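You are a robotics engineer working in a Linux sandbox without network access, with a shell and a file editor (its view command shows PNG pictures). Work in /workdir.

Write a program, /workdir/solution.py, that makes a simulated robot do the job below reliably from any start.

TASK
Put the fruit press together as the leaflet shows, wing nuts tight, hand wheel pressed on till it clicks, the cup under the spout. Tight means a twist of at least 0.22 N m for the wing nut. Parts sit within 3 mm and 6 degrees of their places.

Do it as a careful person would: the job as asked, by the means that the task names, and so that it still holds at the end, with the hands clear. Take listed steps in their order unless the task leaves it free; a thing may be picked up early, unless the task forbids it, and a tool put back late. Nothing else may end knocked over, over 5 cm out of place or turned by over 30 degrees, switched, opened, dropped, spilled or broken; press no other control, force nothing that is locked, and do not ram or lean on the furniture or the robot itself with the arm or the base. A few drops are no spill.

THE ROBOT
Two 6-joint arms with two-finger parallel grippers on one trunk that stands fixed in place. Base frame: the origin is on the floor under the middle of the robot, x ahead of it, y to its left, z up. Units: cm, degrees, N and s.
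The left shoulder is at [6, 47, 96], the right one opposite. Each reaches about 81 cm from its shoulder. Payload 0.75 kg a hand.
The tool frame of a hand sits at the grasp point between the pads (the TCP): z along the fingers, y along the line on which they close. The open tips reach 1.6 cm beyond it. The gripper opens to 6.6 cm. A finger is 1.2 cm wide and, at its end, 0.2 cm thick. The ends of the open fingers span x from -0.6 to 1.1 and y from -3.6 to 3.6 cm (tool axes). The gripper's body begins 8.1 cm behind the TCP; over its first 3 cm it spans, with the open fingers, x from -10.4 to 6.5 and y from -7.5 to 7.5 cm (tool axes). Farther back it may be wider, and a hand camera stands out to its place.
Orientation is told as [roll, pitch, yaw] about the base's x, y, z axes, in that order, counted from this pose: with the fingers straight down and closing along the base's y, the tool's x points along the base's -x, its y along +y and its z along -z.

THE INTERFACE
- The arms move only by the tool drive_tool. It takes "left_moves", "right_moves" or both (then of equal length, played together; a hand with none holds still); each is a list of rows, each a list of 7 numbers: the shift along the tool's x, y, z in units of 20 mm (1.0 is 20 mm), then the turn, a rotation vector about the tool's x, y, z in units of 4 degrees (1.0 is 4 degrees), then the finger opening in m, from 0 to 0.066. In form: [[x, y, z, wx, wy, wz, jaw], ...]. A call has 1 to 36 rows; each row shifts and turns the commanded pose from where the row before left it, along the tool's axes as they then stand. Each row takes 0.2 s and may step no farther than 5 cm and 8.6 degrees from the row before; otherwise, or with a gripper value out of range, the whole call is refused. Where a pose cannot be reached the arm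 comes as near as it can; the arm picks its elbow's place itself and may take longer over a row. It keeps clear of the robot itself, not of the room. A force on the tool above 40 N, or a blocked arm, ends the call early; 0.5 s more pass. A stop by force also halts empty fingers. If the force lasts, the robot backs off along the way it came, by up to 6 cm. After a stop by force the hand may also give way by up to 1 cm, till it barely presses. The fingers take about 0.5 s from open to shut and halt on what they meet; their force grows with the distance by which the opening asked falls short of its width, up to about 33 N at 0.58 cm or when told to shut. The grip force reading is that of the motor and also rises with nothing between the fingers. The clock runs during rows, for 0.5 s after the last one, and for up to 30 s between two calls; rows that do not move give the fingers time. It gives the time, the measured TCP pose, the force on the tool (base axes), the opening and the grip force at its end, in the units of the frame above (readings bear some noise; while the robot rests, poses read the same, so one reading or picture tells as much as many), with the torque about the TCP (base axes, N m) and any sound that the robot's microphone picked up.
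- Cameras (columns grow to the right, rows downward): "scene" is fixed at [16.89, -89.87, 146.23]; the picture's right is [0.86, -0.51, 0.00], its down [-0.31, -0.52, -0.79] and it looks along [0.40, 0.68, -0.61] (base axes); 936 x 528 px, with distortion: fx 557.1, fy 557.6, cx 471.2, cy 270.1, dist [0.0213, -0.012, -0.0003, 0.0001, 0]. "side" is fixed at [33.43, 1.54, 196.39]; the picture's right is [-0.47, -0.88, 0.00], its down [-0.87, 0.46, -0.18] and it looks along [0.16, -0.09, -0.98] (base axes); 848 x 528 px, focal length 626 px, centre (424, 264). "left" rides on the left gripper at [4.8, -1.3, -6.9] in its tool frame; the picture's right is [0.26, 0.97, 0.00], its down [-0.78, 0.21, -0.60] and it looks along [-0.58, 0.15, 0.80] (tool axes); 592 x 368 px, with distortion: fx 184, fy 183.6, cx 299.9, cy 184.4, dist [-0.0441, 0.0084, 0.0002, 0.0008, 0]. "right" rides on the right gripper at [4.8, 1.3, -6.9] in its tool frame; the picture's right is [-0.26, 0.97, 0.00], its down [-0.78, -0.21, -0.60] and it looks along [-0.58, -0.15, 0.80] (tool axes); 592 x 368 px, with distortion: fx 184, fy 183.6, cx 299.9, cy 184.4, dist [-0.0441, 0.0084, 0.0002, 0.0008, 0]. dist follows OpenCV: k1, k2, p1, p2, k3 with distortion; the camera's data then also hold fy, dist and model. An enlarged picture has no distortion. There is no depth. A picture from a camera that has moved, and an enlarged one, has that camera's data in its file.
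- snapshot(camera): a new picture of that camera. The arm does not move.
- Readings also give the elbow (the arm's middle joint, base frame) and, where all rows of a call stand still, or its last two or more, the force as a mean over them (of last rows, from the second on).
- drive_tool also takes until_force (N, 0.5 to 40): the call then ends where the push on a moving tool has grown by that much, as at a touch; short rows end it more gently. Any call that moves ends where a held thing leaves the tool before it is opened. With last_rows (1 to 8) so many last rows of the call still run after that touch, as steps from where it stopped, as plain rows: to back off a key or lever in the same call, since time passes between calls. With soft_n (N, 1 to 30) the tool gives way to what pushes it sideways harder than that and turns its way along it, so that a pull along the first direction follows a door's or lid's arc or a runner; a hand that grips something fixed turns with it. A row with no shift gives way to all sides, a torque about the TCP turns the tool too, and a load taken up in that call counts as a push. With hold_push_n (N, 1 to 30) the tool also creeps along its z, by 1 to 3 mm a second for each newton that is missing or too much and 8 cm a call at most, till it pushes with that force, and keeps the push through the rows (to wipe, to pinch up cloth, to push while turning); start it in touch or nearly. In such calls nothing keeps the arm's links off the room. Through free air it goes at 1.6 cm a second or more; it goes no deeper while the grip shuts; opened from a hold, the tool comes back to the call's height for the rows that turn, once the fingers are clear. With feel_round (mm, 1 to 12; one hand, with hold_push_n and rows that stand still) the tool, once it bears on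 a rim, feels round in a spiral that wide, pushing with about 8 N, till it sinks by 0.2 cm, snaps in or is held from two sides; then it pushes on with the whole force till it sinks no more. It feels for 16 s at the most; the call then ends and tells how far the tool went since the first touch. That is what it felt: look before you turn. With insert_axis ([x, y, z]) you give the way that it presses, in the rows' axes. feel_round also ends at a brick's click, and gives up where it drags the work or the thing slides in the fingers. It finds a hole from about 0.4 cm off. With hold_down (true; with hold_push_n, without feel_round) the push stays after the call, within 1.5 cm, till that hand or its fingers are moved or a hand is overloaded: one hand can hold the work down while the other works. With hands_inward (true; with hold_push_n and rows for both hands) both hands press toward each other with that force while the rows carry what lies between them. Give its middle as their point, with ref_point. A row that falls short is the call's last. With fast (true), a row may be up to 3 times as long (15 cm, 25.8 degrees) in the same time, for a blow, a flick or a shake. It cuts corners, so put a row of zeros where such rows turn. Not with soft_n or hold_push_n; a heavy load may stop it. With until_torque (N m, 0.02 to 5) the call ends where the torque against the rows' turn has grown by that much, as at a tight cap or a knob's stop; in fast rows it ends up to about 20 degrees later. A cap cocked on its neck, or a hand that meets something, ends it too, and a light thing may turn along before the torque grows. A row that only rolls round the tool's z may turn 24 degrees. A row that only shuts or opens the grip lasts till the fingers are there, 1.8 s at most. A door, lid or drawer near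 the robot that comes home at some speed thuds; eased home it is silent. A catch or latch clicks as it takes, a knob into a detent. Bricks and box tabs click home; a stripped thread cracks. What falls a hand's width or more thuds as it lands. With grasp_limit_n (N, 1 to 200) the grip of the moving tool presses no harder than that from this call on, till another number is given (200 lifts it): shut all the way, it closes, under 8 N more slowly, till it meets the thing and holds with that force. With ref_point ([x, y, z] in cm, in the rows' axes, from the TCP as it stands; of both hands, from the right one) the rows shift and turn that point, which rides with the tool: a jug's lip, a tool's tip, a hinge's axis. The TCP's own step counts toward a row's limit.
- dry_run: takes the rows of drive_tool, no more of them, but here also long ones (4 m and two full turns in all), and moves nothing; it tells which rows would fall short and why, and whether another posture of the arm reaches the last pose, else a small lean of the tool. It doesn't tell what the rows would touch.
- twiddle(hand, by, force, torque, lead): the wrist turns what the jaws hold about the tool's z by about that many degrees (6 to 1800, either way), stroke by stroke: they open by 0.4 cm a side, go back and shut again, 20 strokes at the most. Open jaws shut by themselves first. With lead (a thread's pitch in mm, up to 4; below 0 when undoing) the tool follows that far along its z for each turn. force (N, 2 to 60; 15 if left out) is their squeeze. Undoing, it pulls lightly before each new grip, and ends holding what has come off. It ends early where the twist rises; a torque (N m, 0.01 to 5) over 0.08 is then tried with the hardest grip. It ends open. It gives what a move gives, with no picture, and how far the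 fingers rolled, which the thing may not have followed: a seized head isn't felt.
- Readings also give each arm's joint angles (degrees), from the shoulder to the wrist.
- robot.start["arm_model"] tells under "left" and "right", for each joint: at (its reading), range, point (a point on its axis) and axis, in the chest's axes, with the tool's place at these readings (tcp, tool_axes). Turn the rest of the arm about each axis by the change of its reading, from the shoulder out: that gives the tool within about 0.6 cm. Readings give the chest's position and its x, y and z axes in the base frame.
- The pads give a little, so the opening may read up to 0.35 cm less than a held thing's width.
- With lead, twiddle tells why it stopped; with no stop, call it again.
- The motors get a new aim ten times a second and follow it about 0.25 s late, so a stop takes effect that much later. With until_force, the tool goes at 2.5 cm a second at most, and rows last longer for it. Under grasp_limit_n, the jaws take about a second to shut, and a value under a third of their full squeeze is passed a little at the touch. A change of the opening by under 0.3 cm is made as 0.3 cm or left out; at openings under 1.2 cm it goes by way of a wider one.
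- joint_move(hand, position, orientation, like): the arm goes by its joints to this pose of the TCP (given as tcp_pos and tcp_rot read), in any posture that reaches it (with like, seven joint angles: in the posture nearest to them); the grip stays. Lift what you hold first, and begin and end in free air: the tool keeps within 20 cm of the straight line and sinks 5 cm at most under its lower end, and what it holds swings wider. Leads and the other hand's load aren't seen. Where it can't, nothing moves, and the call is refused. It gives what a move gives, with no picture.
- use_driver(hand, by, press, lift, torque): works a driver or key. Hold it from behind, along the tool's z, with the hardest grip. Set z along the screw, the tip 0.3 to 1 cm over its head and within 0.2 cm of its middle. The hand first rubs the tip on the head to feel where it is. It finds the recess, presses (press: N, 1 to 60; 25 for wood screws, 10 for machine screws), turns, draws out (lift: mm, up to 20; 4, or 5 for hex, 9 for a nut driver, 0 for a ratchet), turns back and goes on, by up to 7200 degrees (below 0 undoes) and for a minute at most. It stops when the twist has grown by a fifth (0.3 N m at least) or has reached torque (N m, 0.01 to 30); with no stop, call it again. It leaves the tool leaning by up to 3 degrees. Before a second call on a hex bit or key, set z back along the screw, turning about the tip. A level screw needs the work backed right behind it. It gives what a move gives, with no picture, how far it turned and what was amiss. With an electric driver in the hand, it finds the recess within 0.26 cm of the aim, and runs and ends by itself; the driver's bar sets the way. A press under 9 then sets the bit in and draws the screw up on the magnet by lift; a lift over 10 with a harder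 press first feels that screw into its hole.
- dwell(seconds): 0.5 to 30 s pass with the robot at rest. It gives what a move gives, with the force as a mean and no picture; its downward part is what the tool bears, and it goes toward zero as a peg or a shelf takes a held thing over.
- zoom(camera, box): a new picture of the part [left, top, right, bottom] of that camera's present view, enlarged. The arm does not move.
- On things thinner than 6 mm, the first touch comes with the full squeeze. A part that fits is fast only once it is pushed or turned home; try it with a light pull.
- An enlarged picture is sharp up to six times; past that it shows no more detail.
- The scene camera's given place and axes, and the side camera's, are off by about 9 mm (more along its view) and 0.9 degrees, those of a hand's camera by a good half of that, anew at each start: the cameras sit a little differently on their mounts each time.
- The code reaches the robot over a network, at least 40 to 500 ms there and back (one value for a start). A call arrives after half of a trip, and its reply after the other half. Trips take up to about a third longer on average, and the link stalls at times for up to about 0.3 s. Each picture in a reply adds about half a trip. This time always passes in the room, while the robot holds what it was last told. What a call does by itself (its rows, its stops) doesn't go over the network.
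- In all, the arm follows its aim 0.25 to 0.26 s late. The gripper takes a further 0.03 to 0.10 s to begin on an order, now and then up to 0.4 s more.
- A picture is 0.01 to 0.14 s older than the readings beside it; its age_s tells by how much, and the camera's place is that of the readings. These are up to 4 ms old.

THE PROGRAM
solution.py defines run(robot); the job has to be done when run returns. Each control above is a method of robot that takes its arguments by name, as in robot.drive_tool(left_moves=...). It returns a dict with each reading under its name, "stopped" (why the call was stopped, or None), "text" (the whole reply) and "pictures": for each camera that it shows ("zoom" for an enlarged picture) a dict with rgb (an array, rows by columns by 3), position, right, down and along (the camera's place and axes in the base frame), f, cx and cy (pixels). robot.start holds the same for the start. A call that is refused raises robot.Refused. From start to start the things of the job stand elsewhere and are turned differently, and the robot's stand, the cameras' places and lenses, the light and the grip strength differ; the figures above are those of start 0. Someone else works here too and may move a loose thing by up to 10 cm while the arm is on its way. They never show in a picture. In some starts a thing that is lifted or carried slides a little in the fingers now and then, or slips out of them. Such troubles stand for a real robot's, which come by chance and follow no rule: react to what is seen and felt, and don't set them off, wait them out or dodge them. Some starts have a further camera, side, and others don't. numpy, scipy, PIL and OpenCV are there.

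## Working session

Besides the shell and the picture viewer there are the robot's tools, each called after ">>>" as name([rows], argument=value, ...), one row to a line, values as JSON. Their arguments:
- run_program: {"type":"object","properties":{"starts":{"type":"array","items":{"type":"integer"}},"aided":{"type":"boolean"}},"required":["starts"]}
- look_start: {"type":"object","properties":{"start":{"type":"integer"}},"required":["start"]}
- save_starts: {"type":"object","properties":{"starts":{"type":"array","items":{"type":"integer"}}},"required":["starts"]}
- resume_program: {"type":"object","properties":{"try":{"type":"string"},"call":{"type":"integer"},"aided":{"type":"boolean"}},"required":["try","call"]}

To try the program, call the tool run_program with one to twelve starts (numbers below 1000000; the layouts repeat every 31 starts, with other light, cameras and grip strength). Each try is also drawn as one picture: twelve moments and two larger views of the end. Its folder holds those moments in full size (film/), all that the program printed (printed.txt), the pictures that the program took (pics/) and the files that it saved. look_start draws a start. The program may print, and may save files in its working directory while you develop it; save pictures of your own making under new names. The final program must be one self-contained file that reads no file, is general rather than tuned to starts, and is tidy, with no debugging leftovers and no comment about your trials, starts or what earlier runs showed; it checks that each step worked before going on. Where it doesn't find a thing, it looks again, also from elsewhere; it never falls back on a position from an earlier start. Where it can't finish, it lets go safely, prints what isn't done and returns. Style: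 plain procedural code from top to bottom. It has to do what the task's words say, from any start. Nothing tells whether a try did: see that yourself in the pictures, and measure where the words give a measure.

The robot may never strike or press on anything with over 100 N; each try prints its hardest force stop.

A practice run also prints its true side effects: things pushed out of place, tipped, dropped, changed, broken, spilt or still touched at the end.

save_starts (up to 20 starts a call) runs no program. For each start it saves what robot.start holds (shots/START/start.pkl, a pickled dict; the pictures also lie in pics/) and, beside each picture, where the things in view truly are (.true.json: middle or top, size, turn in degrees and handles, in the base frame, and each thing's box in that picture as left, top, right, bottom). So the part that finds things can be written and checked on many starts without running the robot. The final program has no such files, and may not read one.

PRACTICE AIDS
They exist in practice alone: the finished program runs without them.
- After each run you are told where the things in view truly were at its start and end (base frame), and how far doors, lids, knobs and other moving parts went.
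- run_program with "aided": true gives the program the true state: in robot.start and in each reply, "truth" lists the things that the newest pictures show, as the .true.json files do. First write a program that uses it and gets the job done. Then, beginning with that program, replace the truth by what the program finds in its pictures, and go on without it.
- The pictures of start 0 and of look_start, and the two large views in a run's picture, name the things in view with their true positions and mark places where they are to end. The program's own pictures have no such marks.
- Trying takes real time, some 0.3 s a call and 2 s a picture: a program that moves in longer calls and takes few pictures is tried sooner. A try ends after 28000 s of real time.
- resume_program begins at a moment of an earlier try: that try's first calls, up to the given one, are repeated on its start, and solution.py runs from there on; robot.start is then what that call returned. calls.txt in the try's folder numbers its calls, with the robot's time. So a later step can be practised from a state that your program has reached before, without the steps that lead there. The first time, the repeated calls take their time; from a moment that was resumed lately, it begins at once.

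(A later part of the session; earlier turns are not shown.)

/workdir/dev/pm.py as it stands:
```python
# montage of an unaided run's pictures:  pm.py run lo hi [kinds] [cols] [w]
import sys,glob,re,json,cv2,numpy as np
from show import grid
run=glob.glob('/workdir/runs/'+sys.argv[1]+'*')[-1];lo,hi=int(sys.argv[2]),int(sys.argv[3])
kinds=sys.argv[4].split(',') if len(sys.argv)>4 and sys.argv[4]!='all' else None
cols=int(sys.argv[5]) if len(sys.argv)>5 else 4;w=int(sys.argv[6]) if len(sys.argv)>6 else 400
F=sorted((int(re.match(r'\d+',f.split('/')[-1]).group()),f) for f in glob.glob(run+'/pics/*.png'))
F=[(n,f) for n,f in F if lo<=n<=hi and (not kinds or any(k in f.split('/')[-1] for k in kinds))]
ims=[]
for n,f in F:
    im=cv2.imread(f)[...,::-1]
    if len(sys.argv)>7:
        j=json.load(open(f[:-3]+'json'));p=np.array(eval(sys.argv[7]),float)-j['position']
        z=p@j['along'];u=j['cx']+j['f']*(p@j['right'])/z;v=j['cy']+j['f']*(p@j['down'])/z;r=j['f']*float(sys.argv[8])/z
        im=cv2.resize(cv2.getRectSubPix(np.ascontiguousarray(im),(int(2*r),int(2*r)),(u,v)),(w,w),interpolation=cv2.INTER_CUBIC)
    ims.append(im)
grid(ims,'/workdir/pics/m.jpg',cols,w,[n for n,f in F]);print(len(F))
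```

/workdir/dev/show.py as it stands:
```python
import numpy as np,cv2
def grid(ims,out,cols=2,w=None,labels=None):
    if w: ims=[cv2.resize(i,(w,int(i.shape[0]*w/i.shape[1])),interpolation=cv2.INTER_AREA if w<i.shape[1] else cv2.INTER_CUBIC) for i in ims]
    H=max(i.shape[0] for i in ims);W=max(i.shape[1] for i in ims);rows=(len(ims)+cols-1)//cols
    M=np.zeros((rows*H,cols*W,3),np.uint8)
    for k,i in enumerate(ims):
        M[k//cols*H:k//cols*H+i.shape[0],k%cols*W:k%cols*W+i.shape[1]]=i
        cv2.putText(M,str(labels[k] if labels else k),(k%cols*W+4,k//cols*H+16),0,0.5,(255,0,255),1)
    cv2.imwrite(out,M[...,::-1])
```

View /workdir/pics/m1.jpg

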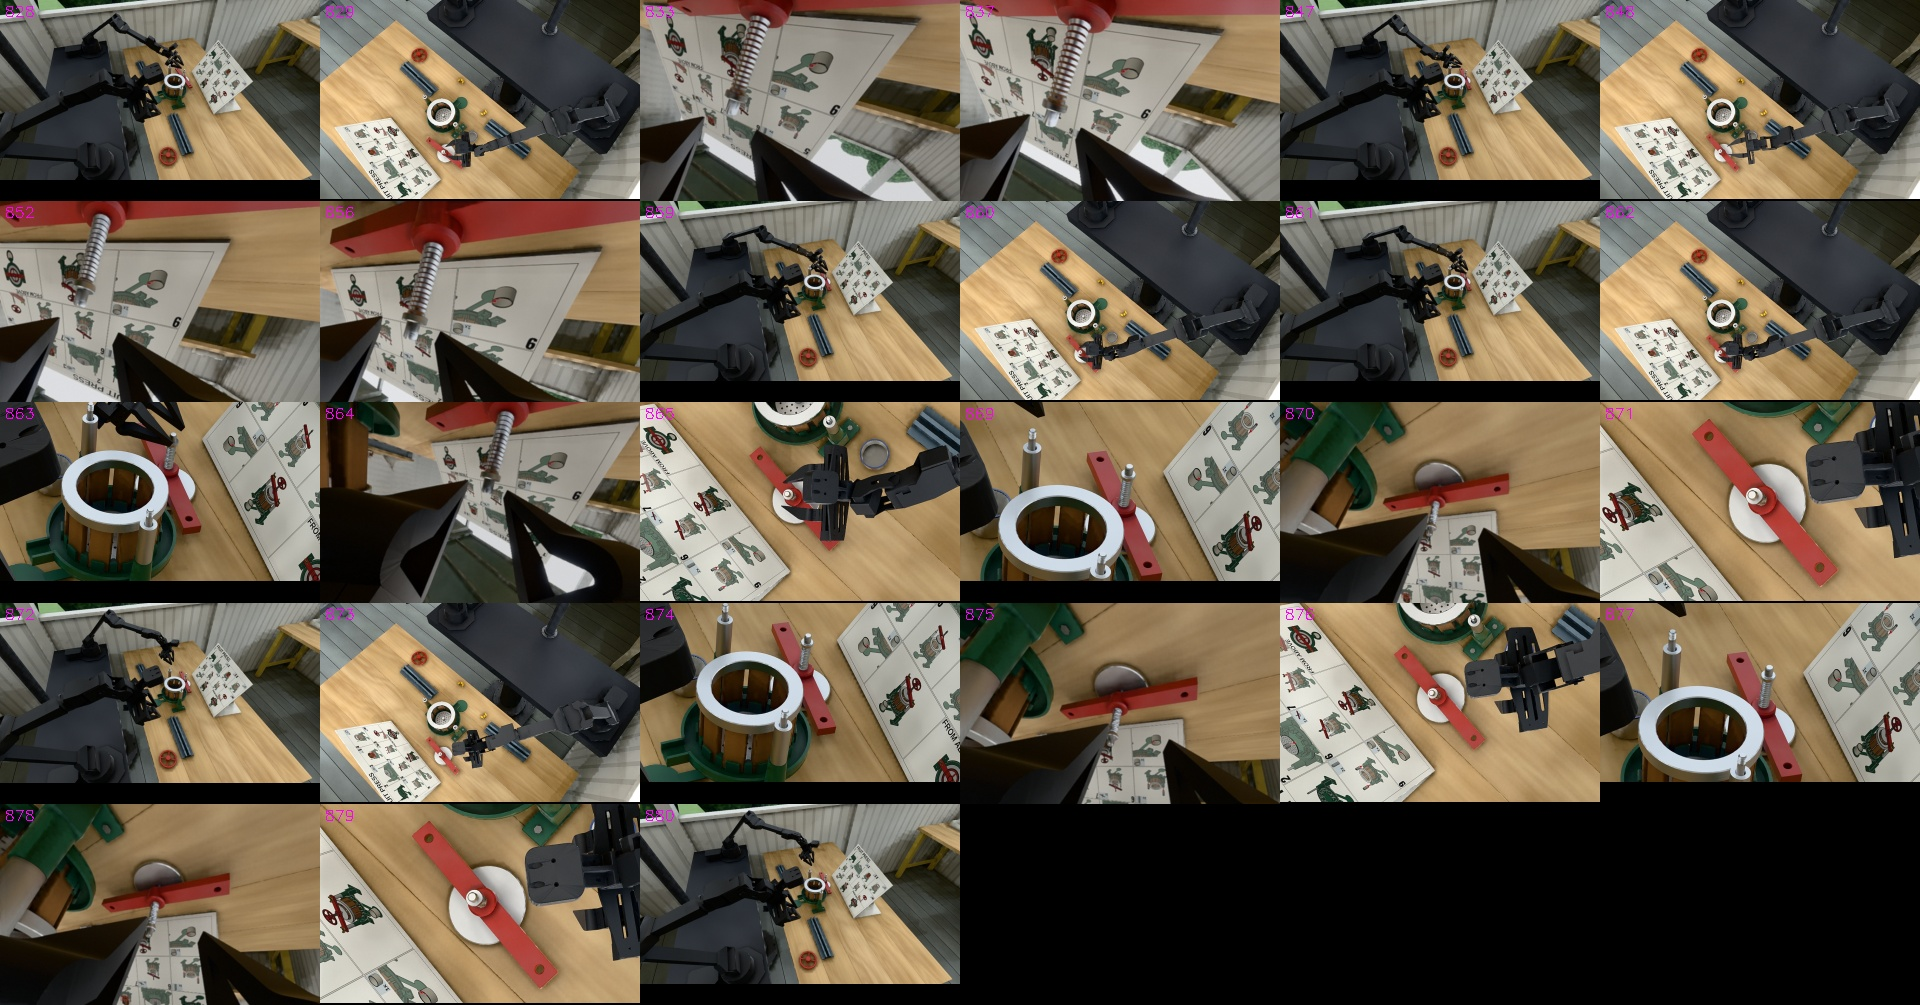

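View /workdir/pics/m.jpg

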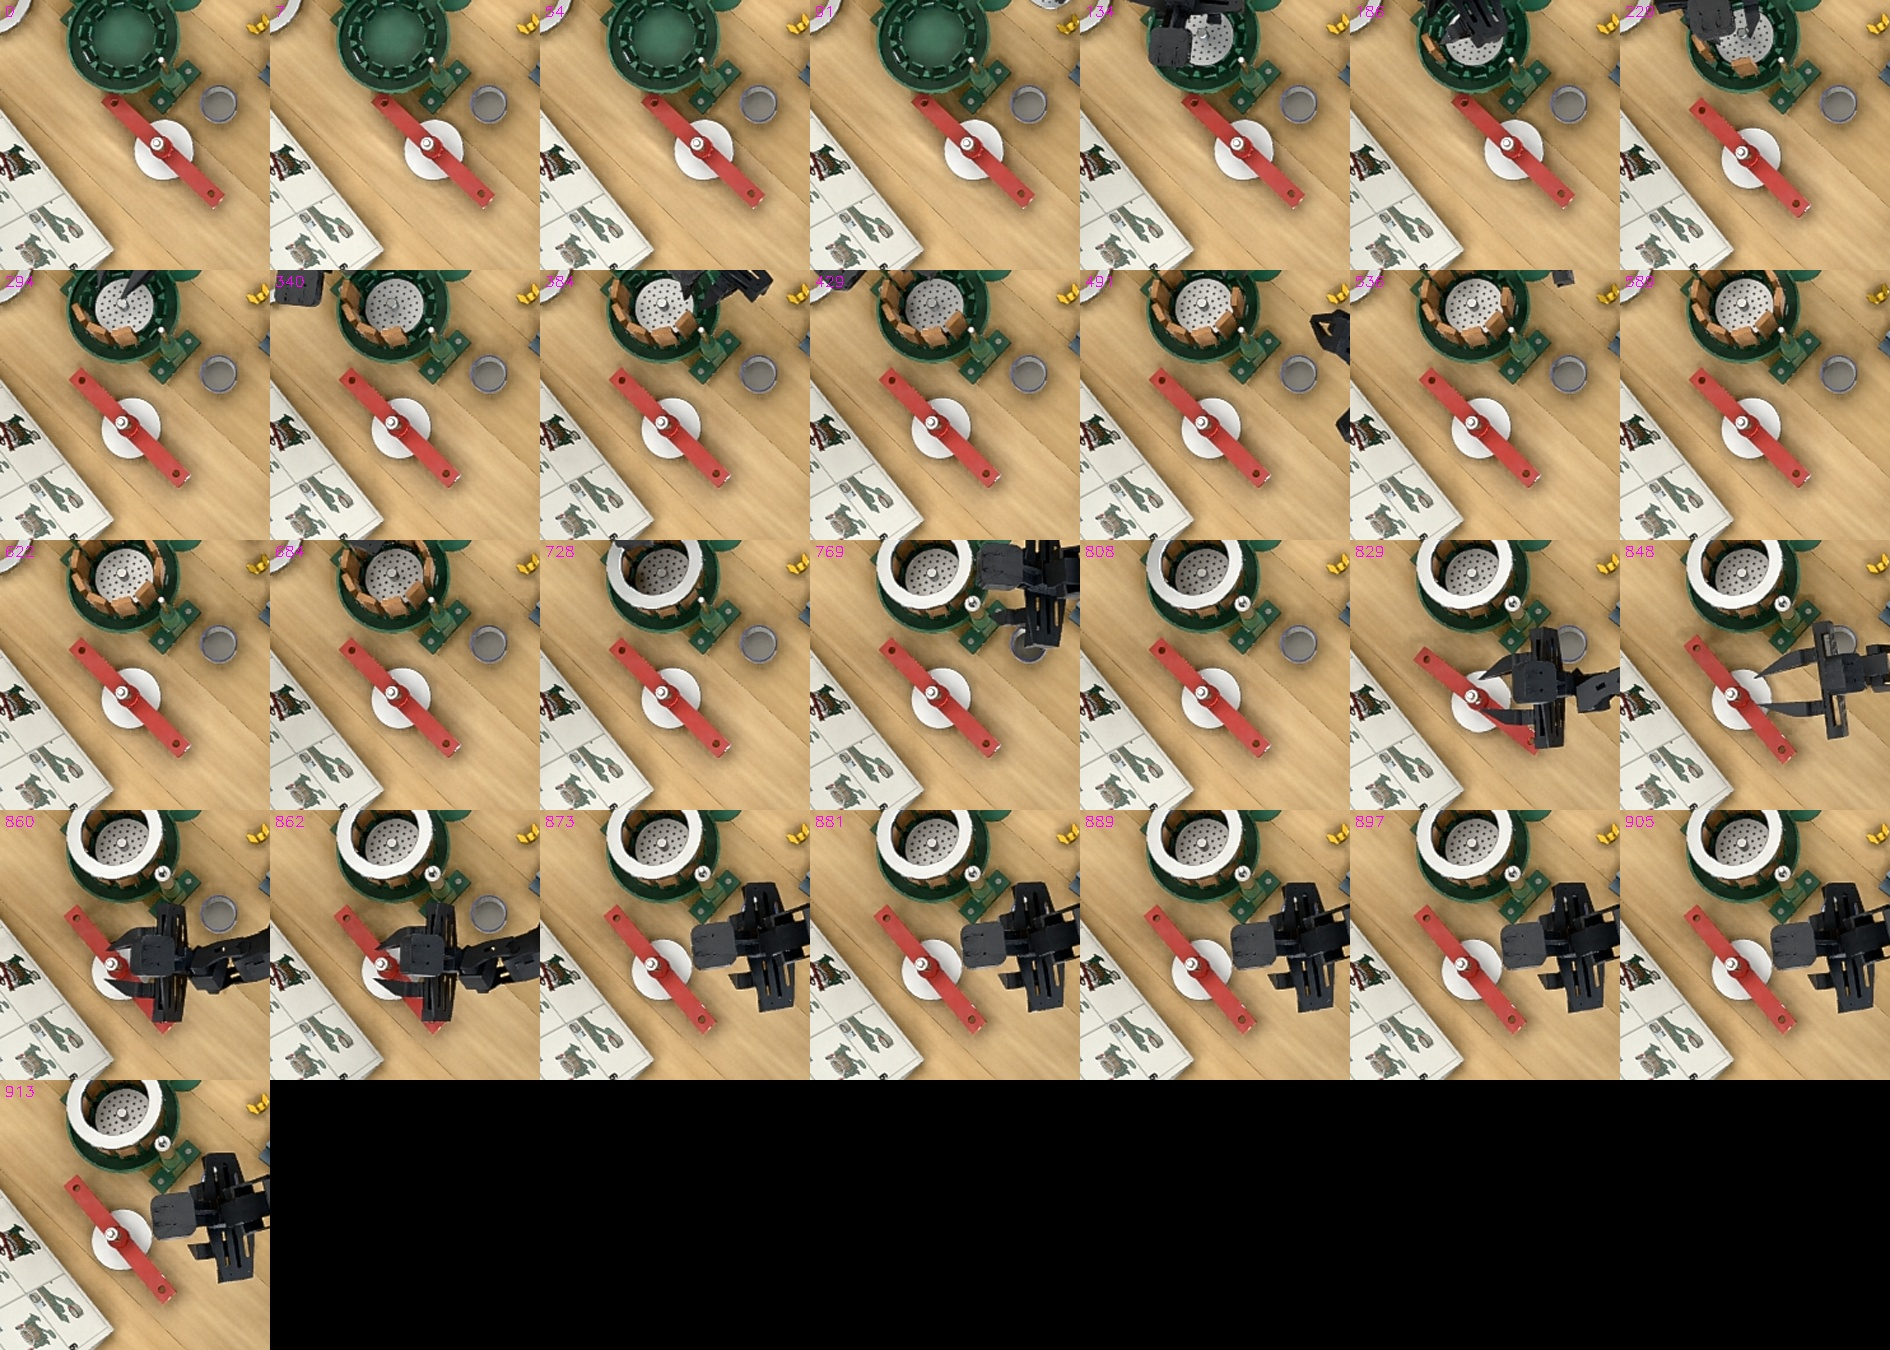

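```bash
cd /workdir/dev; sed -n 373,561p src/h_plan.py; cat src/i_motion.py
```

```text
            places = [shifted(S, Z * (TABLE + 0.3 - apply(S, STAVE.skin)[:, 2].min())) for S in places]
            places = [S for S in places if slides(STAVE, S) and clearance([(STAVE, S)], own, 0.5) > 0.2]
            if places:
                target = spot(places, [Z * 1.5, Z * 3], np.array([6 * abs(S[2, 0]) for S in places]), swings=[at(*shift / 2), at(*shift)],
                              finish=partial(rake, thing, shift))
                later = min(best_move(thing, [resting_spot(thing.kind, shifted(T, shift * 0.7))]).cost, 20)
                for stave in loose(STAVE):
                    move = best_move(stave, [target, resting_spot(STAVE, place(stave))], best.cost - later)
                    if move is not NO_WAY:
                        best, move.cost = move, move.cost + later
    return best


def small_parts():
    return [thing for thing in world.things if thing.kind in (SLEEVE, NUT, WHEEL, CUP) and not thing.seated]


def rescuing_move(kind):
    """A move that takes a part which is needed later from where the growing press would shut it in."""
    for thing in small_parts() if kind in (STRAINER, STAVE) else []:
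        if norm(gap(place(thing), place(world.base))[:2]) < 25:
            later = best_move(thing, [resting_spot(thing.kind, place(thing), [(BUILT, place(world.base))])])
            if later.cost > 7 and later.cost >= best_move(thing, [resting_spot(thing.kind, place(thing))]).cost + 3:
                move = aside_move(thing) if within_grasp(thing, place(thing)) else raking_move(thing)
                if move is not NO_WAY:
                    return move
    return NO_WAY


def clearing_move(things, seat_for):
    """A move that takes away another part which leaves the things no room."""
    places = [place(things[0])[:3, 3], place(world.base)[:3, 3] * [1, 0, 1] - X * 16]
    for other in sorted(set(small_parts()) - set(things), key=lambda other: norm(place(other)[:3, 3] - places).min())[:5]:
        world.things.remove(other)
        wish = next_move(things, seat_for())
        world.things.append(other)
        if wish is not NO_WAY:
            move = aside_move(other, [(ELBOW_ROOM, at(*stance.spot.places[0][:2, 3], TABLE)) for stance in (wish.take, wish.put)])
            if move is not NO_WAY:
                return move
    return NO_WAY


def moving_shapes(arm, q):
    shapes = arm_shapes(arm, q, arm.opening)
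    return shapes[:5] + ([(arm.held.kind, tool_at(arm, q) @ own_pose(arm.held))] if arm.held else [])


def hindrances(arm):
    other = world.arms[arm is world.arms[0]]
    return scenery(shapes_of([t for t in world.things if t is not arm.held]) + room() +
                   arm_shapes(other, true_joints(other), other.opening))


def raised(arm, q, height):
    """The posture with the tool at least that high, drawn in as far as the arm's length calls for."""
    T = tool_at(arm, q)
    T[2, 3] = max(T[2, 3], height)
    wrist = T[:3, 3] - T[:3, 2] * HAND - arm.shoulder
    too_far = norm(wrist[:2]) - np.sqrt(max(58.5 ** 2 - wrist[2] ** 2, 100))
    T[:2, 3] -= unit(wrist[:2]) * max(too_far, 0)
    return np.clip(joints_for(arm, T, q), LOWEST + world.x[arm.error], HIGHEST + world.x[arm.error])


def open_air(arm, start, others):
    """The nearest posture well clear of everything that the tool can go to in a straight line."""
    T, least = tool_at(arm, start), clearance(moving_shapes(arm, start), others, ROOMY)
    inward = unit((arm.shoulder - T[:3, 3]) * [1, 1, 0])
    ways = [Z, -T[:3, 2], Z - T[:3, 2], 3 * Z + inward, Z + inward] + [apply(at(yaw=a), inward + Z / 2) for a in range(0, 360, 40)]
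    best, cost = start, 12 * (ROOMY - least)
    for way in ways:
        q, worst = start, least
        for length in np.arange(1.0, min(cost, 14)):
            last, q = q, joints_for(arm, shifted(T, unit(way) * length), q)
            room = clearance(moving_shapes(arm, q), others, ROOMY)
            worst = min(worst, room)
            if excess(arm, q) > excess(arm, last) or np.abs(q - last).max() > 25 or worst < min(least - 0.15, 0.5):
                break
            if length + 12 * (ROOMY - room) + 8 * (least - worst) < cost:
                best, cost = q, length + 12 * (ROOMY - room) + 8 * (least - worst)
    return best


def joint_path(a, b, steps):
    """Postures from a to b. Where the wrist passes through straight the forearm can't be steered, so it stops rolling."""
    shares = np.linspace(0, 1, steps + 1)
    path = a + np.outer(shares, b - a)
    if a[4] * b[4] < 0:
        free = np.cumsum(np.r_[0, 0.02 + np.clip(np.abs(path[1:, 4] + path[:-1, 4]) / 16 - 1, 0, 1)])
        lag = (shares - free / free[-1]) * (b[3] - a[3])
        path += np.outer(lag, [0, 0, 0, -1, 0, 1])
    return path


def route(arm, start, goal, others):
    """Postures that lead from start to goal clear of everything: straight, over the top, or found by trial."""
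    ends = [(tool_at(arm, q)[:3, 3], clearance(moving_shapes(arm, q), others, 2.0)) for q in (start, goal)]
    leeway = max(0.5, excess(arm, start), excess(arm, goal)) + 0.01

    def passable(a, b, margin):
        steps = 2 + int(np.abs(b - a) @ REACHES / 2.5)
        if min(abs(a[4]), abs(b[4])) < 10 and abs(b[3] - a[3]) > 30 + 2 * abs(b[4] - a[4]) or a[4] * b[4] < 0 and abs(b[4] - a[4]) < 20 < abs(b[3] - a[3]):
            return False
        for q in joint_path(a, b, steps)[1:][world.random.permutation(steps)]:
            tcp = tool_at(arm, q)[:3, 3]
            need = min([margin] + [least - 0.4 + 0.06 * margin * norm(tcp - p) for p, least in ends])
            if excess(arm, q) > leeway or clearance(moving_shapes(arm, q), others, margin) < need:
                return False
        return True

    for margin in (2.5, 1.5):
        for way in [[]] + [[raised(arm, start, z), raised(arm, goal, z)] for z in (88, 94, 100, 106, 112, 120)]:
            stops = [start] + way + [goal]
            if all(passable(a, b, margin) for a, b in zip(stops, stops[1:])):
                return [b for a, b in zip(stops, stops[1:]) if np.abs(b - a).max() > 0.01]
    trees = [[start]], [[goal]]
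    for k in range(800):
        own, aim = trees[k % 2], (start + goal + PARK) / 3 + world.random.normal(size=6) * 35
        path = min(own, key=lambda path: np.abs(path[-1] - aim) @ REACHES)
        q = path[-1] + (aim - path[-1]) * min(world.random.uniform(3, 25) / (np.abs(aim - path[-1]) @ REACHES), 1)
        if passable(path[-1], q, 1.5):
            own.append(path + [q])
            rest = min(trees[1 - k % 2], key=lambda path: np.abs(path[-1] - q) @ REACHES)
            if passable(q, rest[-1], 1.5):
                left, stops = (own[-1] + rest[::-1])[::-1 if k % 2 else 1], []
                while len(left) > 1:
                    left = left[next(i for i in range(len(left) - 1, 0, -1) if i == 1 or passable(left[0], left[i], 1.5)):]
                    stops.append(left[0])
                return stops
    raise Setback('there is no free way for the arm')


# ---------------------------------------------------------------- where the parts belong

def seat(home, alike, rim, path=None, askew=((0, 0, 0, 0, 0),), anchor=None, **traits):
    """The spot of a part whose home lies that far under a rim. Rows of askew hold a rise, a turn and their cost."""
    anchor = anchor or world.base
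    home = place(anchor) @ home
    return spot([home @ pose(rot(row[1:4]), Z * row[0]) @ S for row in askew for S in alike], path or [Z * (rim + 0.6) / 2, Z * (rim + 0.6)],
                np.repeat([row[4] for row in askew], len(alike)), homes=[home @ S for _ in askew for S in alike], rim=rim, anchor=anchor, **traits)


def strainer_seat():
    """Where the hand lacks reach, the strainer is let go inside the ring of pockets a little high or leaning."""
    askew = [(up, x, y, 0, 14 * up + abs(x) + abs(y)) for up in (0, 0.5, 1) for x in (0, -4, 4) for y in (0, -4, 4) if up or x == y == 0]
    return seat(at(z=TRAY_FLOOR), ROUND, POCKET_TOP - TRAY_FLOOR, askew=askew)


def hoop_seat():
    return seat(at(z=HOOP_HOME), ROUND, TRAY_FLOOR + STAVE_LENGTH - HOOP_HOME)


def sleeve_seat(side=1):
    return seat(at(0, side * POST_Y, COLUMN_TOP), ROUND, POST_TOP - COLUMN_TOP)


def yoke_seat():
    return seat(at(z=YOKE_HOME, yaw=90), HALVES, POST_TOP - YOKE_HOME - BEAM_LOW)


def cup_seat():
    return seat(at(PAD_X, 0, PAD_TOP), ROUND, 0, slide_out(-X * 2.6))


def pocket_seat(k, company=()):
    """Where the hand lacks reach or room, the stave goes in only part of the way or leaning inward."""
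    askew = [(up, -inward, y, yaw, cost + abs(y) + 1.7 * abs(yaw)) for y in (0, -3, 3) for yaw in (0, -3, 3)
             for up, inward, cost in ((0, 0, 0), (0, 4, 1), (0, -4, 2), (0.8, 0, 1.4), (0.8, 4, 2.4), (0.8, 8, 4.5), (1.05, 12, 7), (1.15, 15, 10),
                                      (1.25, 18, 14), (1.33, 21, 19))]
    return seat(pocket(k), HALVES, POCKET_TOP - TRAY_FLOOR, askew=askew, deep_enough=0.8,
                company=[(STAVE, place(world.base) @ pocket(j)) for j in company if j != k])


def pocket(k):
    return at(yaw=18 + 36 * k) @ at(POCKET_RADIUS, 0, TRAY_FLOOR, 90)


def pocket_order():
    """Far pockets come first, in the order in which their staves hinder each other least."""
    stave = Record(kind=STAVE)

    @lru_cache(maxsize=None)
    def effort(k, neighbours):
        return min(best_move(stave, [pocket_seat(k, neighbours)], 32).cost, 60) ** 2

    def total(order):
        return sum(effort(k, frozenset(order[:i]) & {(k + 1) % 10, (k - 1) % 10}) for i, k in enumerate(order))

    return min(permutations((0, 9, 1, 8)), key=total) + (2, 7, 3, 6, 4, 5)


# ---------------------------------------------------------------- moving the arms
# The joints are soft: a command has to lead its joint by the sag and, the way it moves, by the friction.

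def call(control, **arguments):
    try:
        reply = getattr(world.robot, control)(**arguments)
    except world.robot.Refused:
        raise Setback('the robot refused a move')
    if 'out of reach' in reply['text']:
        reply['stopped'] = 'out of reach'
    for arm in world.arms:
        q = read_joints(arm, reply)
        loosen(arm, np.abs(q - arm.q))
        arm.q, arm.opening = q, reply[arm.name + '_finger_gap']
    return reply


def bracing(arm, q, force, lever=np.zeros(3)):
    """How far the commands have to lead the joints for the tool to give that force at that lever from the TCP."""
    return np.degrees(np.degrees(force @ about(jacobian(arm, q), lever)[:3]) / 100 / STIFFNESS)


def sag_and_friction(arm, q):
    T = forward(arm, q)
    r = norm((T[:3, 3] - 14 * T[:3, 2] - arm.shoulder)[:2])
    load = bracing(arm, q, Z * arm.held.kind.weight) if arm.held else 0
    return np.array([0, -0.024 * r, -0.7, 0, -0.15, 0]) + load, np.array([0.25, 0.0145 * r, 0.45, 0.3, 0.35, 0.3])


def follow_up(arm, aim, reply):
    """Note the new command. After a stop the robot has set its own, which is known only roughly."""
    if np.abs(aim - arm.q).max() > 90:
        aim = backward(arm, forward(arm, aim), arm.q)
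    arm.aim, arm.astray = (arm.q + 0.75 * sag_and_friction(arm, arm.q)[0], True) if reply['stopped'] else (aim, arm.astray)
    thing = arm.held
    if thing and (arm.opening < 0.08 < arm.width - 0.3 or 'left the tool' in reply['text'] and arm.opening < 0.08):
        lose(thing)
        raise Setback(f'the {thing.kind.name} slipped out of the fingers')
    if thing and abs(arm.opening - arm.width) > 0.45:
        arm.width = arm.opening
        raise Setback(f'the {thing.kind.name} has turned in the fingers')


def swing_to(arm, aim):
    """Go by the joints; this also makes the command known exactly."""
    T = forward(arm, aim)
    angles = Rotation.from_matrix(T[:3, :3] @ FINGERS_DOWN).as_euler('xyz', degrees=True)
    reply = call('joint_move', hand=arm.name, position=T[:3, 3].tolist(), orientation=angles.tolist(),
                 like=np.insert(aim * arm.mirror, 2, 0).tolist())
    arm.astray = False
    follow_up(arm, aim, reply)


def stepped(arm, a, b):
    """Commands that lead from a to b, at most a row apart."""
    step = gap(forward(arm, a), forward(arm, b))
    if norm(step[:3]) < 4.8 and norm(step[3:]) < 8.3 and np.abs(b - a).max() < 30:
        return [b]
    return stepped(arm, a, (a + b) / 2) + stepped(arm, (a + b) / 2, b)


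def drive(arm, aims, may_stop=False, **options):
    """Send the command through these postures, a row for each, or more rows where the way is long."""
    path = [arm.aim]
    for aim in np.clip(aims, *END_STOPS):
        path += stepped(arm, path[-1], aim)
    for some in np.array_split(path[1:], 1 + (len(path) - 2) // 36):
        poses = forward(arm, np.vstack([arm.aim, some]))
        rows = [[*step[:3, 3] / 2, *rotvec(step[:3, :3]) / 4, arm.jaw / 100] for step in inverse(poses[:-1]) @ poses[1:]]
        reply = call('drive_tool', **{arm.name + '_moves': np.array(rows).tolist()}, **options)
        follow_up(arm, some[-1], reply)
        if reply['stopped'] and not may_stop:
            raise Bump('the arm met something on its way')
        if reply['stopped']:
            break
    return reply


def aims_for(arm, postures):
    """The commands that bring the joints through these true postures."""
    last = true_joints(arm)
    unseen, aims = last - arm.q - arm.bias, []
    lead = arm.aim - arm.q - arm.bias - sag_and_friction(arm, arm.q)[0]
    for q in postures:
        sag, friction = sag_and_friction(arm, q)
        lead = np.clip(lead + 4 * (q - last), -friction, friction)
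        aims.append(q - unseen + sag + lead)
        last = q
    return np.array(aims)


def run_up(arm, goal, way):
    """Draw back along way and come to the goal afresh, so that every joint's friction acts the same each time."""
    q = joints_for(arm, goal, true_joints(arm))
    back = joints_for(arm, shifted(goal, way), q) - q
    back = np.where(back < 0, -1, 1) * np.maximum(np.abs(back), 0.2)
    sag, friction = sag_and_friction(arm, q)
    aim, lead = q - true_joints(arm) + arm.q + sag + arm.bias, -np.sign(back) * friction
    drive(arm, [aim + back * share - lead for share in (0.7, 1, 1)] + [aim + back * share + lead for share in np.linspace(1, 0, 6)])


def correction(arm, miss, point):
    """The turn of the joints that makes up for a miss of that point of the hand."""
    J = about(jacobian(arm, arm.q), point - tool_pose(arm)[:3, 3]) * np.array([[5], [5], [5], [1], [1], [1]])
    return np.linalg.solve(J.T @ J + 0.05 * np.eye(6), J.T @ (miss * [5, 5, 5, 1, 1, 1]))


def learn(arm, miss, point):
    bias = arm.bias + correction(arm, miss, point)
    arm.bias = bias * 3.5 / max(np.abs(bias).max(), 3.5)


def rest(arm):
    return drive(arm, [arm.q + sag_and_friction(arm, arm.q)[0] + arm.bias] * 2)


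def postures_to(arm, goals, pace):
    """Postures along straight lines through the tool poses, at most pace apart."""
    q, T, postures = true_joints(arm), tool_pose(arm), []
    for goal in goals:
        step = gap(T, goal)
        n = 1 + int(max(norm(step[:3]) / pace, norm(step[3:]) / 4))
        for k in range(n):
            q = joints_for(arm, nudged(T, step * (k + 1) / n), q)
            postures.append(q)
        T = goal
    if np.abs(np.diff([true_joints(arm)] + postures, axis=0)).max() > 100:
        raise Setback('the wrist would have to turn over')
    return postures


def glide(arm, *goals, pace=0.5):
    drive(arm, aims_for(arm, postures_to(arm, goals, pace)))


def set_jaws(arm, opening, **options):
    arm.jaw = opening
    drive(arm, [arm.q + sag_and_friction(arm, arm.q)[0] + arm.bias] * 3, **options)


def shut(arm, force=200):
    """Close the jaws while the arm keeps its command, and any push that goes with it."""
    arm.jaw = 0
    return drive(arm, [arm.aim] * 5, True, grasp_limit_n=force)


def easing(n):
    """Shares of a way for n rows that begin and end slowly."""
    shares = np.cumsum(np.minimum(np.minimum(np.arange(n), np.arange(n)[::-1]) * 0.4 + 0.3, 1))
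    return shares / shares[-1]


def sweep(arm, stops):
    """Go through the postures by the joints, easing into and out of each. One row leaps over the straight wrist.
    Tells whether the arm got there."""
    postures = [true_joints(arm)]
    for stop in stops:
        path = joint_path(postures[-1], stop, 60)
        steps = np.array([gap(A, B) for A, B in zip(forward(arm, path[:-1]), forward(arm, path[1:]))])
        length = np.r_[0, np.cumsum(np.max([norm(steps[:, :3]) / 4.2, norm(steps[:, 3:]) / 7.2, np.abs(np.diff(path, axis=0)).max(1) / 12], 0))]
        postures.extend(np.array([np.interp(easing(int(length[-1]) + 3) * length[-1], length, angles) for angles in path.T]).T)
    arm.bias, aims = np.zeros(6), [arm.aim]
    for aim in aims_for(arm, postures[1:]):
        leap = np.copysign(LEAP, aim[4])
        bends = [-leap, leap] * int(aims[-1][4] * leap < 0) + [max(aim[4], leap, key=abs)]
        aims += [np.r_[aim[:4], bend, aim[5]] for bend in bends]
    stopped = drive(arm, aims[1:], True)['stopped']
    if stopped and stopped != 'out of reach':
        raise Bump('the arm met something on its way')
    return not stopped and np.abs(true_joints(arm) - stops[-1]).max() < 20


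def travel(arm, goal):
    """Take the arm out into the open, and on to the open air next to the goal."""
    for _ in range(4):
        others = hindrances(arm)
        start = open_air(arm, true_joints(arm), others)
        stops = route(arm, start, open_air(arm, goal, others), others)
        if np.abs(start - true_joints(arm)).max() > 0.01:
            glide(arm, tool_at(arm, start), pace=0.8)
        if arm.astray:
            with suppress(Setback):
                swing_to(arm, np.clip(arm.q + sag_and_friction(arm, arm.q)[0], LOWEST, HIGHEST))
        if not stops or sweep(arm, stops):
            return
    raise Setback('the arm took another posture')


def other_arm(arm):
    return world.arms[arm is world.arms[0]]


def parked(arm):
    return np.abs(arm.q - PARK).max() < 5


def park(arm):
    if not parked(arm):
        travel(arm, PARK + world.x[arm.error])
```

```bash
cd /workdir/dev; ls ../runs/074_start1049/pics/*side*.png | sed 's/.*\///' | sort -n | tr '\n' ' '; python pm.py 074_start1049 0 2000 side 9 210 "(60,-5,83)" 13; cat src/c_kinematics.py
```

```text
000_side.png 007_side.png 057_side.png 104_side.png 315_side.png 357_side.png 401_side.png 510_side.png 552_side.png 619_side.png 664_side.png 738_side.png 768_side.png 830_side.png 889_side.png 945_side.png 992_side.png 1055_side.png 1065_side.png 1108_side.png 1143_side.png 1189_side.png 1218_side.png 23


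# ---------------------------------------------------------------- arm kinematics

UPPER_ARM, FOREARM, HAND, BEND, STRETCHED = 30.585, 29.98, 19.96, 11.25, 60.2
LOWEST = np.array([-172.0, -100, 28.0, -170, -100, -170])
HIGHEST = np.array([172.0, 68.8, 170, 170, 121, 170])
LEEWAY = np.array([1.0, 1, 3, 3, 3, 3])
END_STOPS = np.array([-173.0, -101, 20, -173, -103, -173]), np.array([173.0, 69.8, 173, 173, 124, 173])
LEAP = 4.0
STIFFNESS = np.array([43, 265, 227, 10.4, 37, 10.4])
FINGERS_DOWN = np.diag([-1.0, 1, -1])


def links(arm, q):
    """Poses of the upper arm (at the shoulder), the forearm (at the elbow) and the tool."""
    swing = turns(2, q[..., 0])
    upper = swing @ turns(1, q[..., 1] + BEND)
    elbow = arm.shoulder + upper[..., 2] * UPPER_ARM
    fore = swing @ turns(1, q[..., 1] + q[..., 2]) @ turns(2, q[..., 3])
    tool = fore @ turns(1, q[..., 4]) @ turns(2, q[..., 5])
    tcp = elbow + fore[..., 2] * FOREARM + tool[..., 2] * HAND
    return pose(upper, arm.shoulder), pose(fore, elbow), pose(tool, tcp)


def forward(arm, q):
    return links(arm, q)[2]


def backward(arm, T, near):
    """The joint angles for tool poses T, with the wrist bent the way that lies nearest to the angles near."""
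    w = T[..., :3, 3] - T[..., :3, 2] * HAND - arm.shoulder
    d = np.clip(norm(w), 1.0, STRETCHED)
    swing = np.degrees(np.arctan2(w[..., 1], w[..., 0]))
    drop = np.degrees(np.arccos(unit(w)[..., 2]))
    a = np.degrees(np.arccos(np.clip((UPPER_ARM ** 2 + d * d - FOREARM ** 2) / (2 * UPPER_ARM * d), -1, 1)))
    b = np.degrees(np.arccos(np.clip((FOREARM ** 2 + d * d - UPPER_ARM ** 2) / (2 * FOREARM * d), -1, 1)))
    W = np.swapaxes(turns(2, swing) @ turns(1, drop + b), -1, -2) @ T[..., :3, :3]
    both = [np.stack([swing, drop - a - BEND, a + b + BEND,
                      np.degrees(np.arctan2(s * W[..., 1, 2], s * W[..., 0, 2])),
                      s * np.degrees(np.arccos(np.clip(W[..., 2, 2], -1, 1))),
                      np.degrees(np.arctan2(s * W[..., 2, 1], -s * W[..., 2, 0]))], -1) for s in (1, -1)]
    return np.where((norm(both[0] - near) <= norm(both[1] - near))[..., None], *both)


def excess(arm, q):
    """By how many leeways true postures lie beyond the joints' working range."""
    q = q - world.x[arm.error]
    return np.maximum(np.max(np.maximum(LOWEST - q, q - HIGHEST) / LEEWAY, -1), 0)


def jacobian(arm, q):
    """How the tool is nudged by one degree of each joint."""
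    upper, fore, tool = links(arm, q)
    wrist = tool[:3, 3] - tool[:3, 2] * HAND
    axes = np.array([Z, upper[:3, 1], upper[:3, 1], fore[:3, 2], fore[:3, 1], tool[:3, 2]])
    pivots = np.array([arm.shoulder, arm.shoulder, fore[:3, 3], wrist, wrist, wrist])
    return np.hstack([np.radians(np.cross(axes, tool[:3, 3] - pivots)), axes]).T


def read_joints(arm, reply):
    """The motors' angles; the tool's reading has more digits and sharpens them."""
    q = np.array(reply[arm.name + '_joint angles'])[[0, 1, 3, 4, 5, 6]] * arm.mirror
    roll, pitch, yaw = reply[arm.name + '_tcp_rot']
    T = pose(turns(2, yaw) @ turns(1, pitch) @ turns(0, roll) @ FINGERS_DOWN, reply[arm.name + '_tcp_pos'])
    weight = np.array([6, 6, 6, 1, 1, 1])
    J = jacobian(arm, q) * weight[:, None]
    return q + np.linalg.solve(J.T @ J + np.eye(6), J.T @ (weight * gap(forward(arm, q), T)))
```

View /workdir/pics/m.jpg

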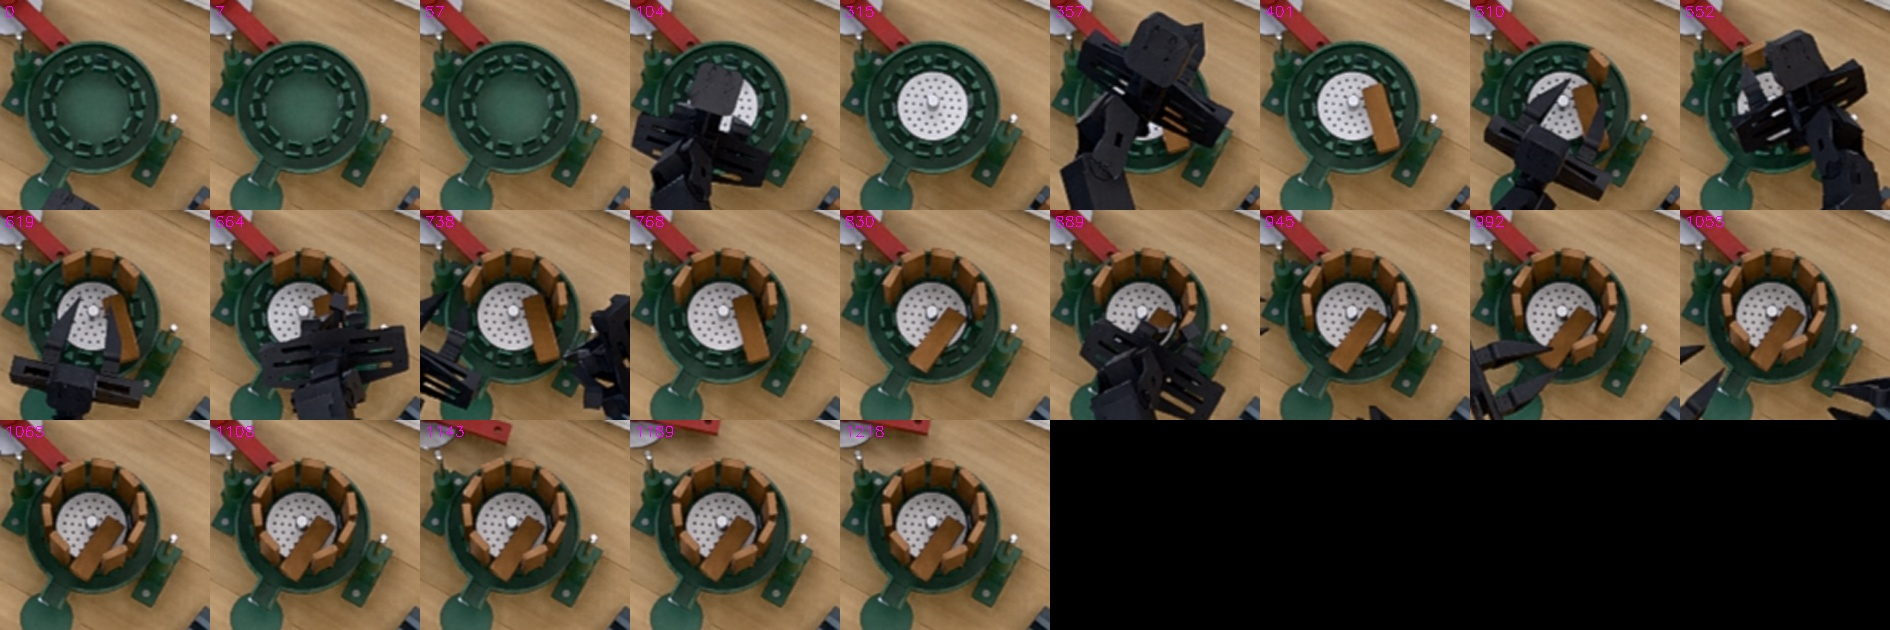

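```bash
cd /workdir/dev; cat scen.py | head -80; cat full.py | head -80; cat cfg.py; grep -h -i "out of reach" ../runs/*/log.txt | cut -c1-260 | tail -12
```

```text
# scenario tests: overturned and propped parts
def th(kind): return [t for t in world.things if t.kind is kind and not t.seated][0]
def flip(kind,tips=(0,15,30,40,48,56,64),rise=0.3):
    thing=th(kind);source=resting_spot(kind,place(thing));best=NO_WAY
    yaw,tip,spin=[g.ravel() for g in np.meshgrid(range(0,360,20),tips,range(0,360,15))]
    tipped=dropped(kind,turns(2,yaw)@turns(0,180-tip)@turns(2,spin))
    takes=[m.grip for arm in world.arms for m in choices(thing,[spot(source.places,source.path,grips=[g for g in kind.grips if g.T[2,2]>-0.7])],count=30,arms=[arm])]
    for stop in islice(free_places(thing,[choices(thing,[kind.seat()],count=5)]),6):
        over=spot(shifted(tipped,stop.homes[0][:3,3]+Z*rise),[Z*1.5,Z*3],(tip/12)**2,daring=0.3,grips=takes,finish=tip_over)
        best=min(best,best_move(thing,[over,source],best.cost),key=lambda m:m.cost)
    log('MOVE flip',kind.name,best.cost,best is not NO_WAY and lean(best.put.spot.places[best.put.index]))
    if best is NO_WAY: return
    try: carry(best,False)
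    except Setback as e: log('SAY flip',e)
    recover(thing)
def drop(kind,way,places):
    thing=th(kind);source=resting_spot(kind,place(thing));best=NO_WAY
    for T in places:
        over=spot([T@at(yaw=a)@kind.rests[way]@S for a in (0,180) for S in kind.alike],[Z*1.5,Z*3],finish=tip_over)
        best=min(best,best_move(thing,[over,source],best.cost),key=lambda m:m.cost)
    log('MOVE drop',kind.name,best.cost)
    if best is NO_WAY: return
    try: carry(best,False)
    except Setback as e: log('SAY drop',e)
    recover(thing,True)
def recover(thing,lift=False):
    kind=thing.kind
    for _ in range(2):
        try:
            tidy_up(kind)
            if thing not in world.things: log('SAY not found');return
            T=place(thing);log('MOVE state',kind.name,middle_of(thing),f'lean {lean(T):.0f}',truth_of(thing),err_of(thing))
            if kind.righting and lean(T)>60:
                m=righting_move(thing,kind.seat());log('MOVE righting',m.cost,m is not NO_WAY and (gname(m.grip),round(lean(m.put.spot.places[m.put.index]))))
                if m is NO_WAY: return
                carry(m,False)
            elif lift:
                m=relay(thing,resting_spot(kind,T),kind.seat(*([5] if kind is STAVE else [])),choices(thing,[kind.seat(*([5] if kind is STAVE else []))],count=5),np.inf);log('MOVE aside',m.cost)
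                if m is NO_WAY: return
                carry(m,False);inspect(thing,2.5*SETTLING);log('MOVE done',truth_of(thing));return
            else: log('MOVE done');return
        except Setback as e: log('SAY recover',e)
    tidy_up(kind);log('MOVE last',lean(place(thing)))
def by_rack(dx,dy,z,yaw=0):
    return [place(r)@at(sx*dx,sy*dy,z,yaw) for r in world.things if r.kind is RACK for sx in (1,-1) for sy in (1,-1)]
def by_foot(dx,dy,z,yaw=0):
    return [place(world.base)@at(dx,sy*dy,z,yaw) for sy in (1,-1)]
W=lambda:flip(WHEEL,(48,56,64,70),0.4)
SC=[W,W,W]
def scenario():
    for k in range(len(SC)):
        try: os.mkdir(f'/tmp/scen/{k}')
        except OSError: continue
        log('MOVE scenario',k);set_up(PROXY[0]);survey();SC[k]();raise Stop
# dev runner: the whole job with logs and checkpoints
import harness
from harness import *
from show import grid
def wrap_(name,before=None,after=None):
    f=G[name]
    def w(*a,**k):
        if before: before(*a,**k)
        r=f(*a,**k)
        if after: after(r,*a,**k)
        return r
    G[name]=w
def shots(p,r=3,cams=None,th=()):
    ims=[]
    for c in cams or world.cameras:
        if sees(c,ball(p,1.5))>0.1:
            v=take_view(c,ball(p,r));ims.append(draw(v,th) if th else v.rgb)
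    if ims: grid(ims,f'shot_{DEV.n}.jpg',cols=2,w=700)
def truth_of(thing):
    c=apply(place(thing),thing.kind.middle)
    L=[t for t in DEV.truth or [] if thing.kind.name in t['name'] and 'centre' in t]
    if not L: return ''
    t=min(L,key=lambda t:norm(np.array(t['centre'])-c));return f"truth{np.array(t['centre'])} est{c}"
def say(*a): log('SAY',*a);print(*a)
G['print']=say
wrap_('choose_move',after=lambda r,*a:(lambda m,last:log(f'MOVE {m.thing.kind.name} {m.arm.name} {gname(m.grip)} cost {m.cost:.1f}',place(m.thing)[:2,3],'direct' if last else f'relay {m.put.spot.places[0][:2,3]}','askew',np.round([m.put.spot.costs[m.put.index],lean(m.put.spot.places[m.put.index])],1),'gc',round(m.grip.cost,1),'open',m.take.opening,m.put.opening))(*r))
wrap_('hold',before=lambda arm,thing,grip:log('  held',arm.opening,gap(inverse(grip),inverse(tool_pose(arm))@place(thing))))
wrap_('peck',after=lambda r,m,*a:log('  peck',r,miss_of(m)))
wrap_('lower',after=lambda r,m:log('  lower',r,miss_of(m),DEV.reply[m.arm.name+'_ft_force']))
wrap_('inspect',after=lambda r,t,*p:log('  inspect',t.kind.name,(inverse(place(world.base))@place(t))[:3,3],f'lean {lean(place(t)):.1f}',err_of(t)))
def err_of(thing):
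    B=place(world.base);N=at(*(np.round(B[:2,3]/5)*5),74);c=apply(N@inverse(B)@place(thing),thing.kind.middle)
    L=[t for t in DEV.truth or [] if thing.kind.name in t['name'] and 'centre' in t]
    if not L: return ''
    t=min(L,key=lambda t:norm(np.array(t['centre'])-c));return f"err{c-t['centre']} tilt {t.get('tilt')}/{abs(wrap(lean(place(thing)),180)):.0f}"
wrap_('look_at_seat',after=lambda r,m,c:log('  seat look',r,*[v.camera.name for v in DEV.rec],'doubt',widest_doubt(m),err_of(m.thing)))
import io
DEV.rec=[]
_tv=G['take_view']
def tv_(camera,points=None):
    v=_tv(camera,points);DEV.rec.append(v);return v
G['take_view']=tv_
def slim(v): return Record(camera=v.camera.name,lens=v.lens,stance=v.stance,png=cv2.imencode('.png',v.rgb,[16,1])[1])
def recorded(name):
    f=G[name]
    def w(*a,**k):
        b=io.BytesIO();P_(b).dump(({k:v for k,v in vars(world).items()},[x for x in a if not(isinstance(x,list) and x and hasattr(x[0],'image'))]));n=DEV.n;DEV.rec=[]
        given=[v for x in a if isinstance(x,list) and x and hasattr(x[0],'image') for v in x]
        r=f(*a,**k)
        if DEV.rec and cfg.get('REC',True) and (name=='look' or DEV.step>1):
            os.makedirs('rec',exist_ok=True)
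            st=[fr.name for fr in traceback.extract_stack() if fr.name not in('w','<lambda>')][-5:]
            with open(f'rec/{n}_{name}.pkl','wb') as o: P_(o).dump(dict(state=b.getvalue(),views=[slim(v) for v in DEV.rec],given=[slim(v) for v in given],truth=DEV.truth,stack=st,result=r,after=(world.x,np.diag(world.P).copy())))
        return r
    G[name]=w
recorded('look');recorded('find')
class Slim(P_):
    pass
wrap_('reconsider',after=lambda r,t,v:t.kind is NUT and log('  nut pose',place(t)[:3,3],f'lean {lean(place(t)):.0f} roll {np.degrees(np.arcsin(place(t)[2,0])):.0f} yaw {heading(place(t)[:3,0]):.0f}'))
wrap_('start_thread',after=lambda r,*a:log('  thread',r))
wrap_('press_home',after=lambda r,*a:log('  click',r))
wrap_('lose',before=lambda t:log('  LOSE',t.kind.name,place(t)[:3,3]))
wrap_('locate',after=lambda r,t:log('  LOCATE',t.kind.name,r,place(t)[:3,3]))
wrap_('shove',before=lambda m:log('  SHOVE MOVE',m.arm.name,m.take.spot.path[-1]))
wrap_('rake',before=lambda *a:log('  RAKE MOVE'))
wrap_('peer_round',after=lambda r,t,*a:log('  PEER LOCATE',t.kind.name,r,place(t)[:3,3]))
wrap_('put_aside',before=lambda a:log('  PUT ASIDE'))
wrap_('swing',after=lambda r,arm,side,az,h,jaw,**k:DEV.swings.append(f'{az:.0f}:{r:.2f}' + (f'/{arm.opening:.2f}' if not jaw else 'o')))
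DEV.swings=[]
def once(name):
    """finished top-level calls are remembered so that a resumed run skips them"""
    f=G[name]
    def w(*a,**k):
        if DEV.inside: return f(*a,**k)
        DEV.step+=1
        if DEV.step<=len(DEV.done): return DEV.done[DEV.step-1]
        if DEV.step>DEV.stop: raise Stop
        DEV.inside=True
        try: r=f(*a,**k)
        finally:
STOP=1
[90] TEXT drive_tool None left hand out of reach, approached as far as the arm can: row 20 (row 20: the arm can't take that pose from this posture; short by 1.5 cm and 4.0 degrees)
[1053] TEXT drive_tool None left hand out of reach, approached as far as the arm can: row 1 (row 1: joint 2 at its end (1 is at the shoulder); short by 0.6 cm and 1.0 degrees)
[1068] TEXT drive_tool None left hand out of reach, approached as far as the arm can: row 1 (row 1: joint 2 at its end (1 is at the shoulder); short by 0.6 cm and 1.0 degrees)
[1083] TEXT drive_tool None left hand out of reach, approached as far as the arm can: row 1 (row 1: joint 2 at its end (1 is at the shoulder); short by 0.6 cm and 1.0 degrees)
[539] TEXT drive_tool None right hand out of reach, approached as far as the arm can: row 13 (row 13: the arm can't take that pose from this posture; short by 1.6 cm and 5.0 degrees)
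[961] TEXT drive_tool None right hand out of reach, approached as far as the arm can: row 22 (row 22: the arm can't take that pose from this posture; short by 1.7 cm and 5.0 degrees)
[66] TEXT drive_tool None right hand out of reach, approached as far as the arm can: row 4 (row 4: the arm is stretched; short by 1.6 cm and 5.0 degrees)
[974] TEXT drive_tool None right hand out of reach, approached as far as the arm can: row 9 (row 9: the arm can't take that pose from this posture; short by 1.5 cm and 4.0 degrees)
[1150] TEXT drive_tool None left hand out of reach, approached as far as the arm can: row 9 (row 9: the arm can't take that pose from this posture; short by 2.0 cm and 5.0 degrees)
[598] TEXT drive_tool None left hand out of reach, approached as far as the arm can: row 11 (row 11: the arm can't take that pose from this posture; short by 1.3 cm and 4.0 degrees)
[657] TEXT drive_tool None left hand out of reach, approached as far as the arm can: row 7 (row 7: the arm can't take that pose from this posture; short by 1.7 cm and 5.0 degrees)
[121] TEXT drive_tool None left hand out of reach, approached as far as the arm can: row 12 (row 12: the arm would meet the robot's body; short by 0.5 cm and 0.0 degrees)
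```

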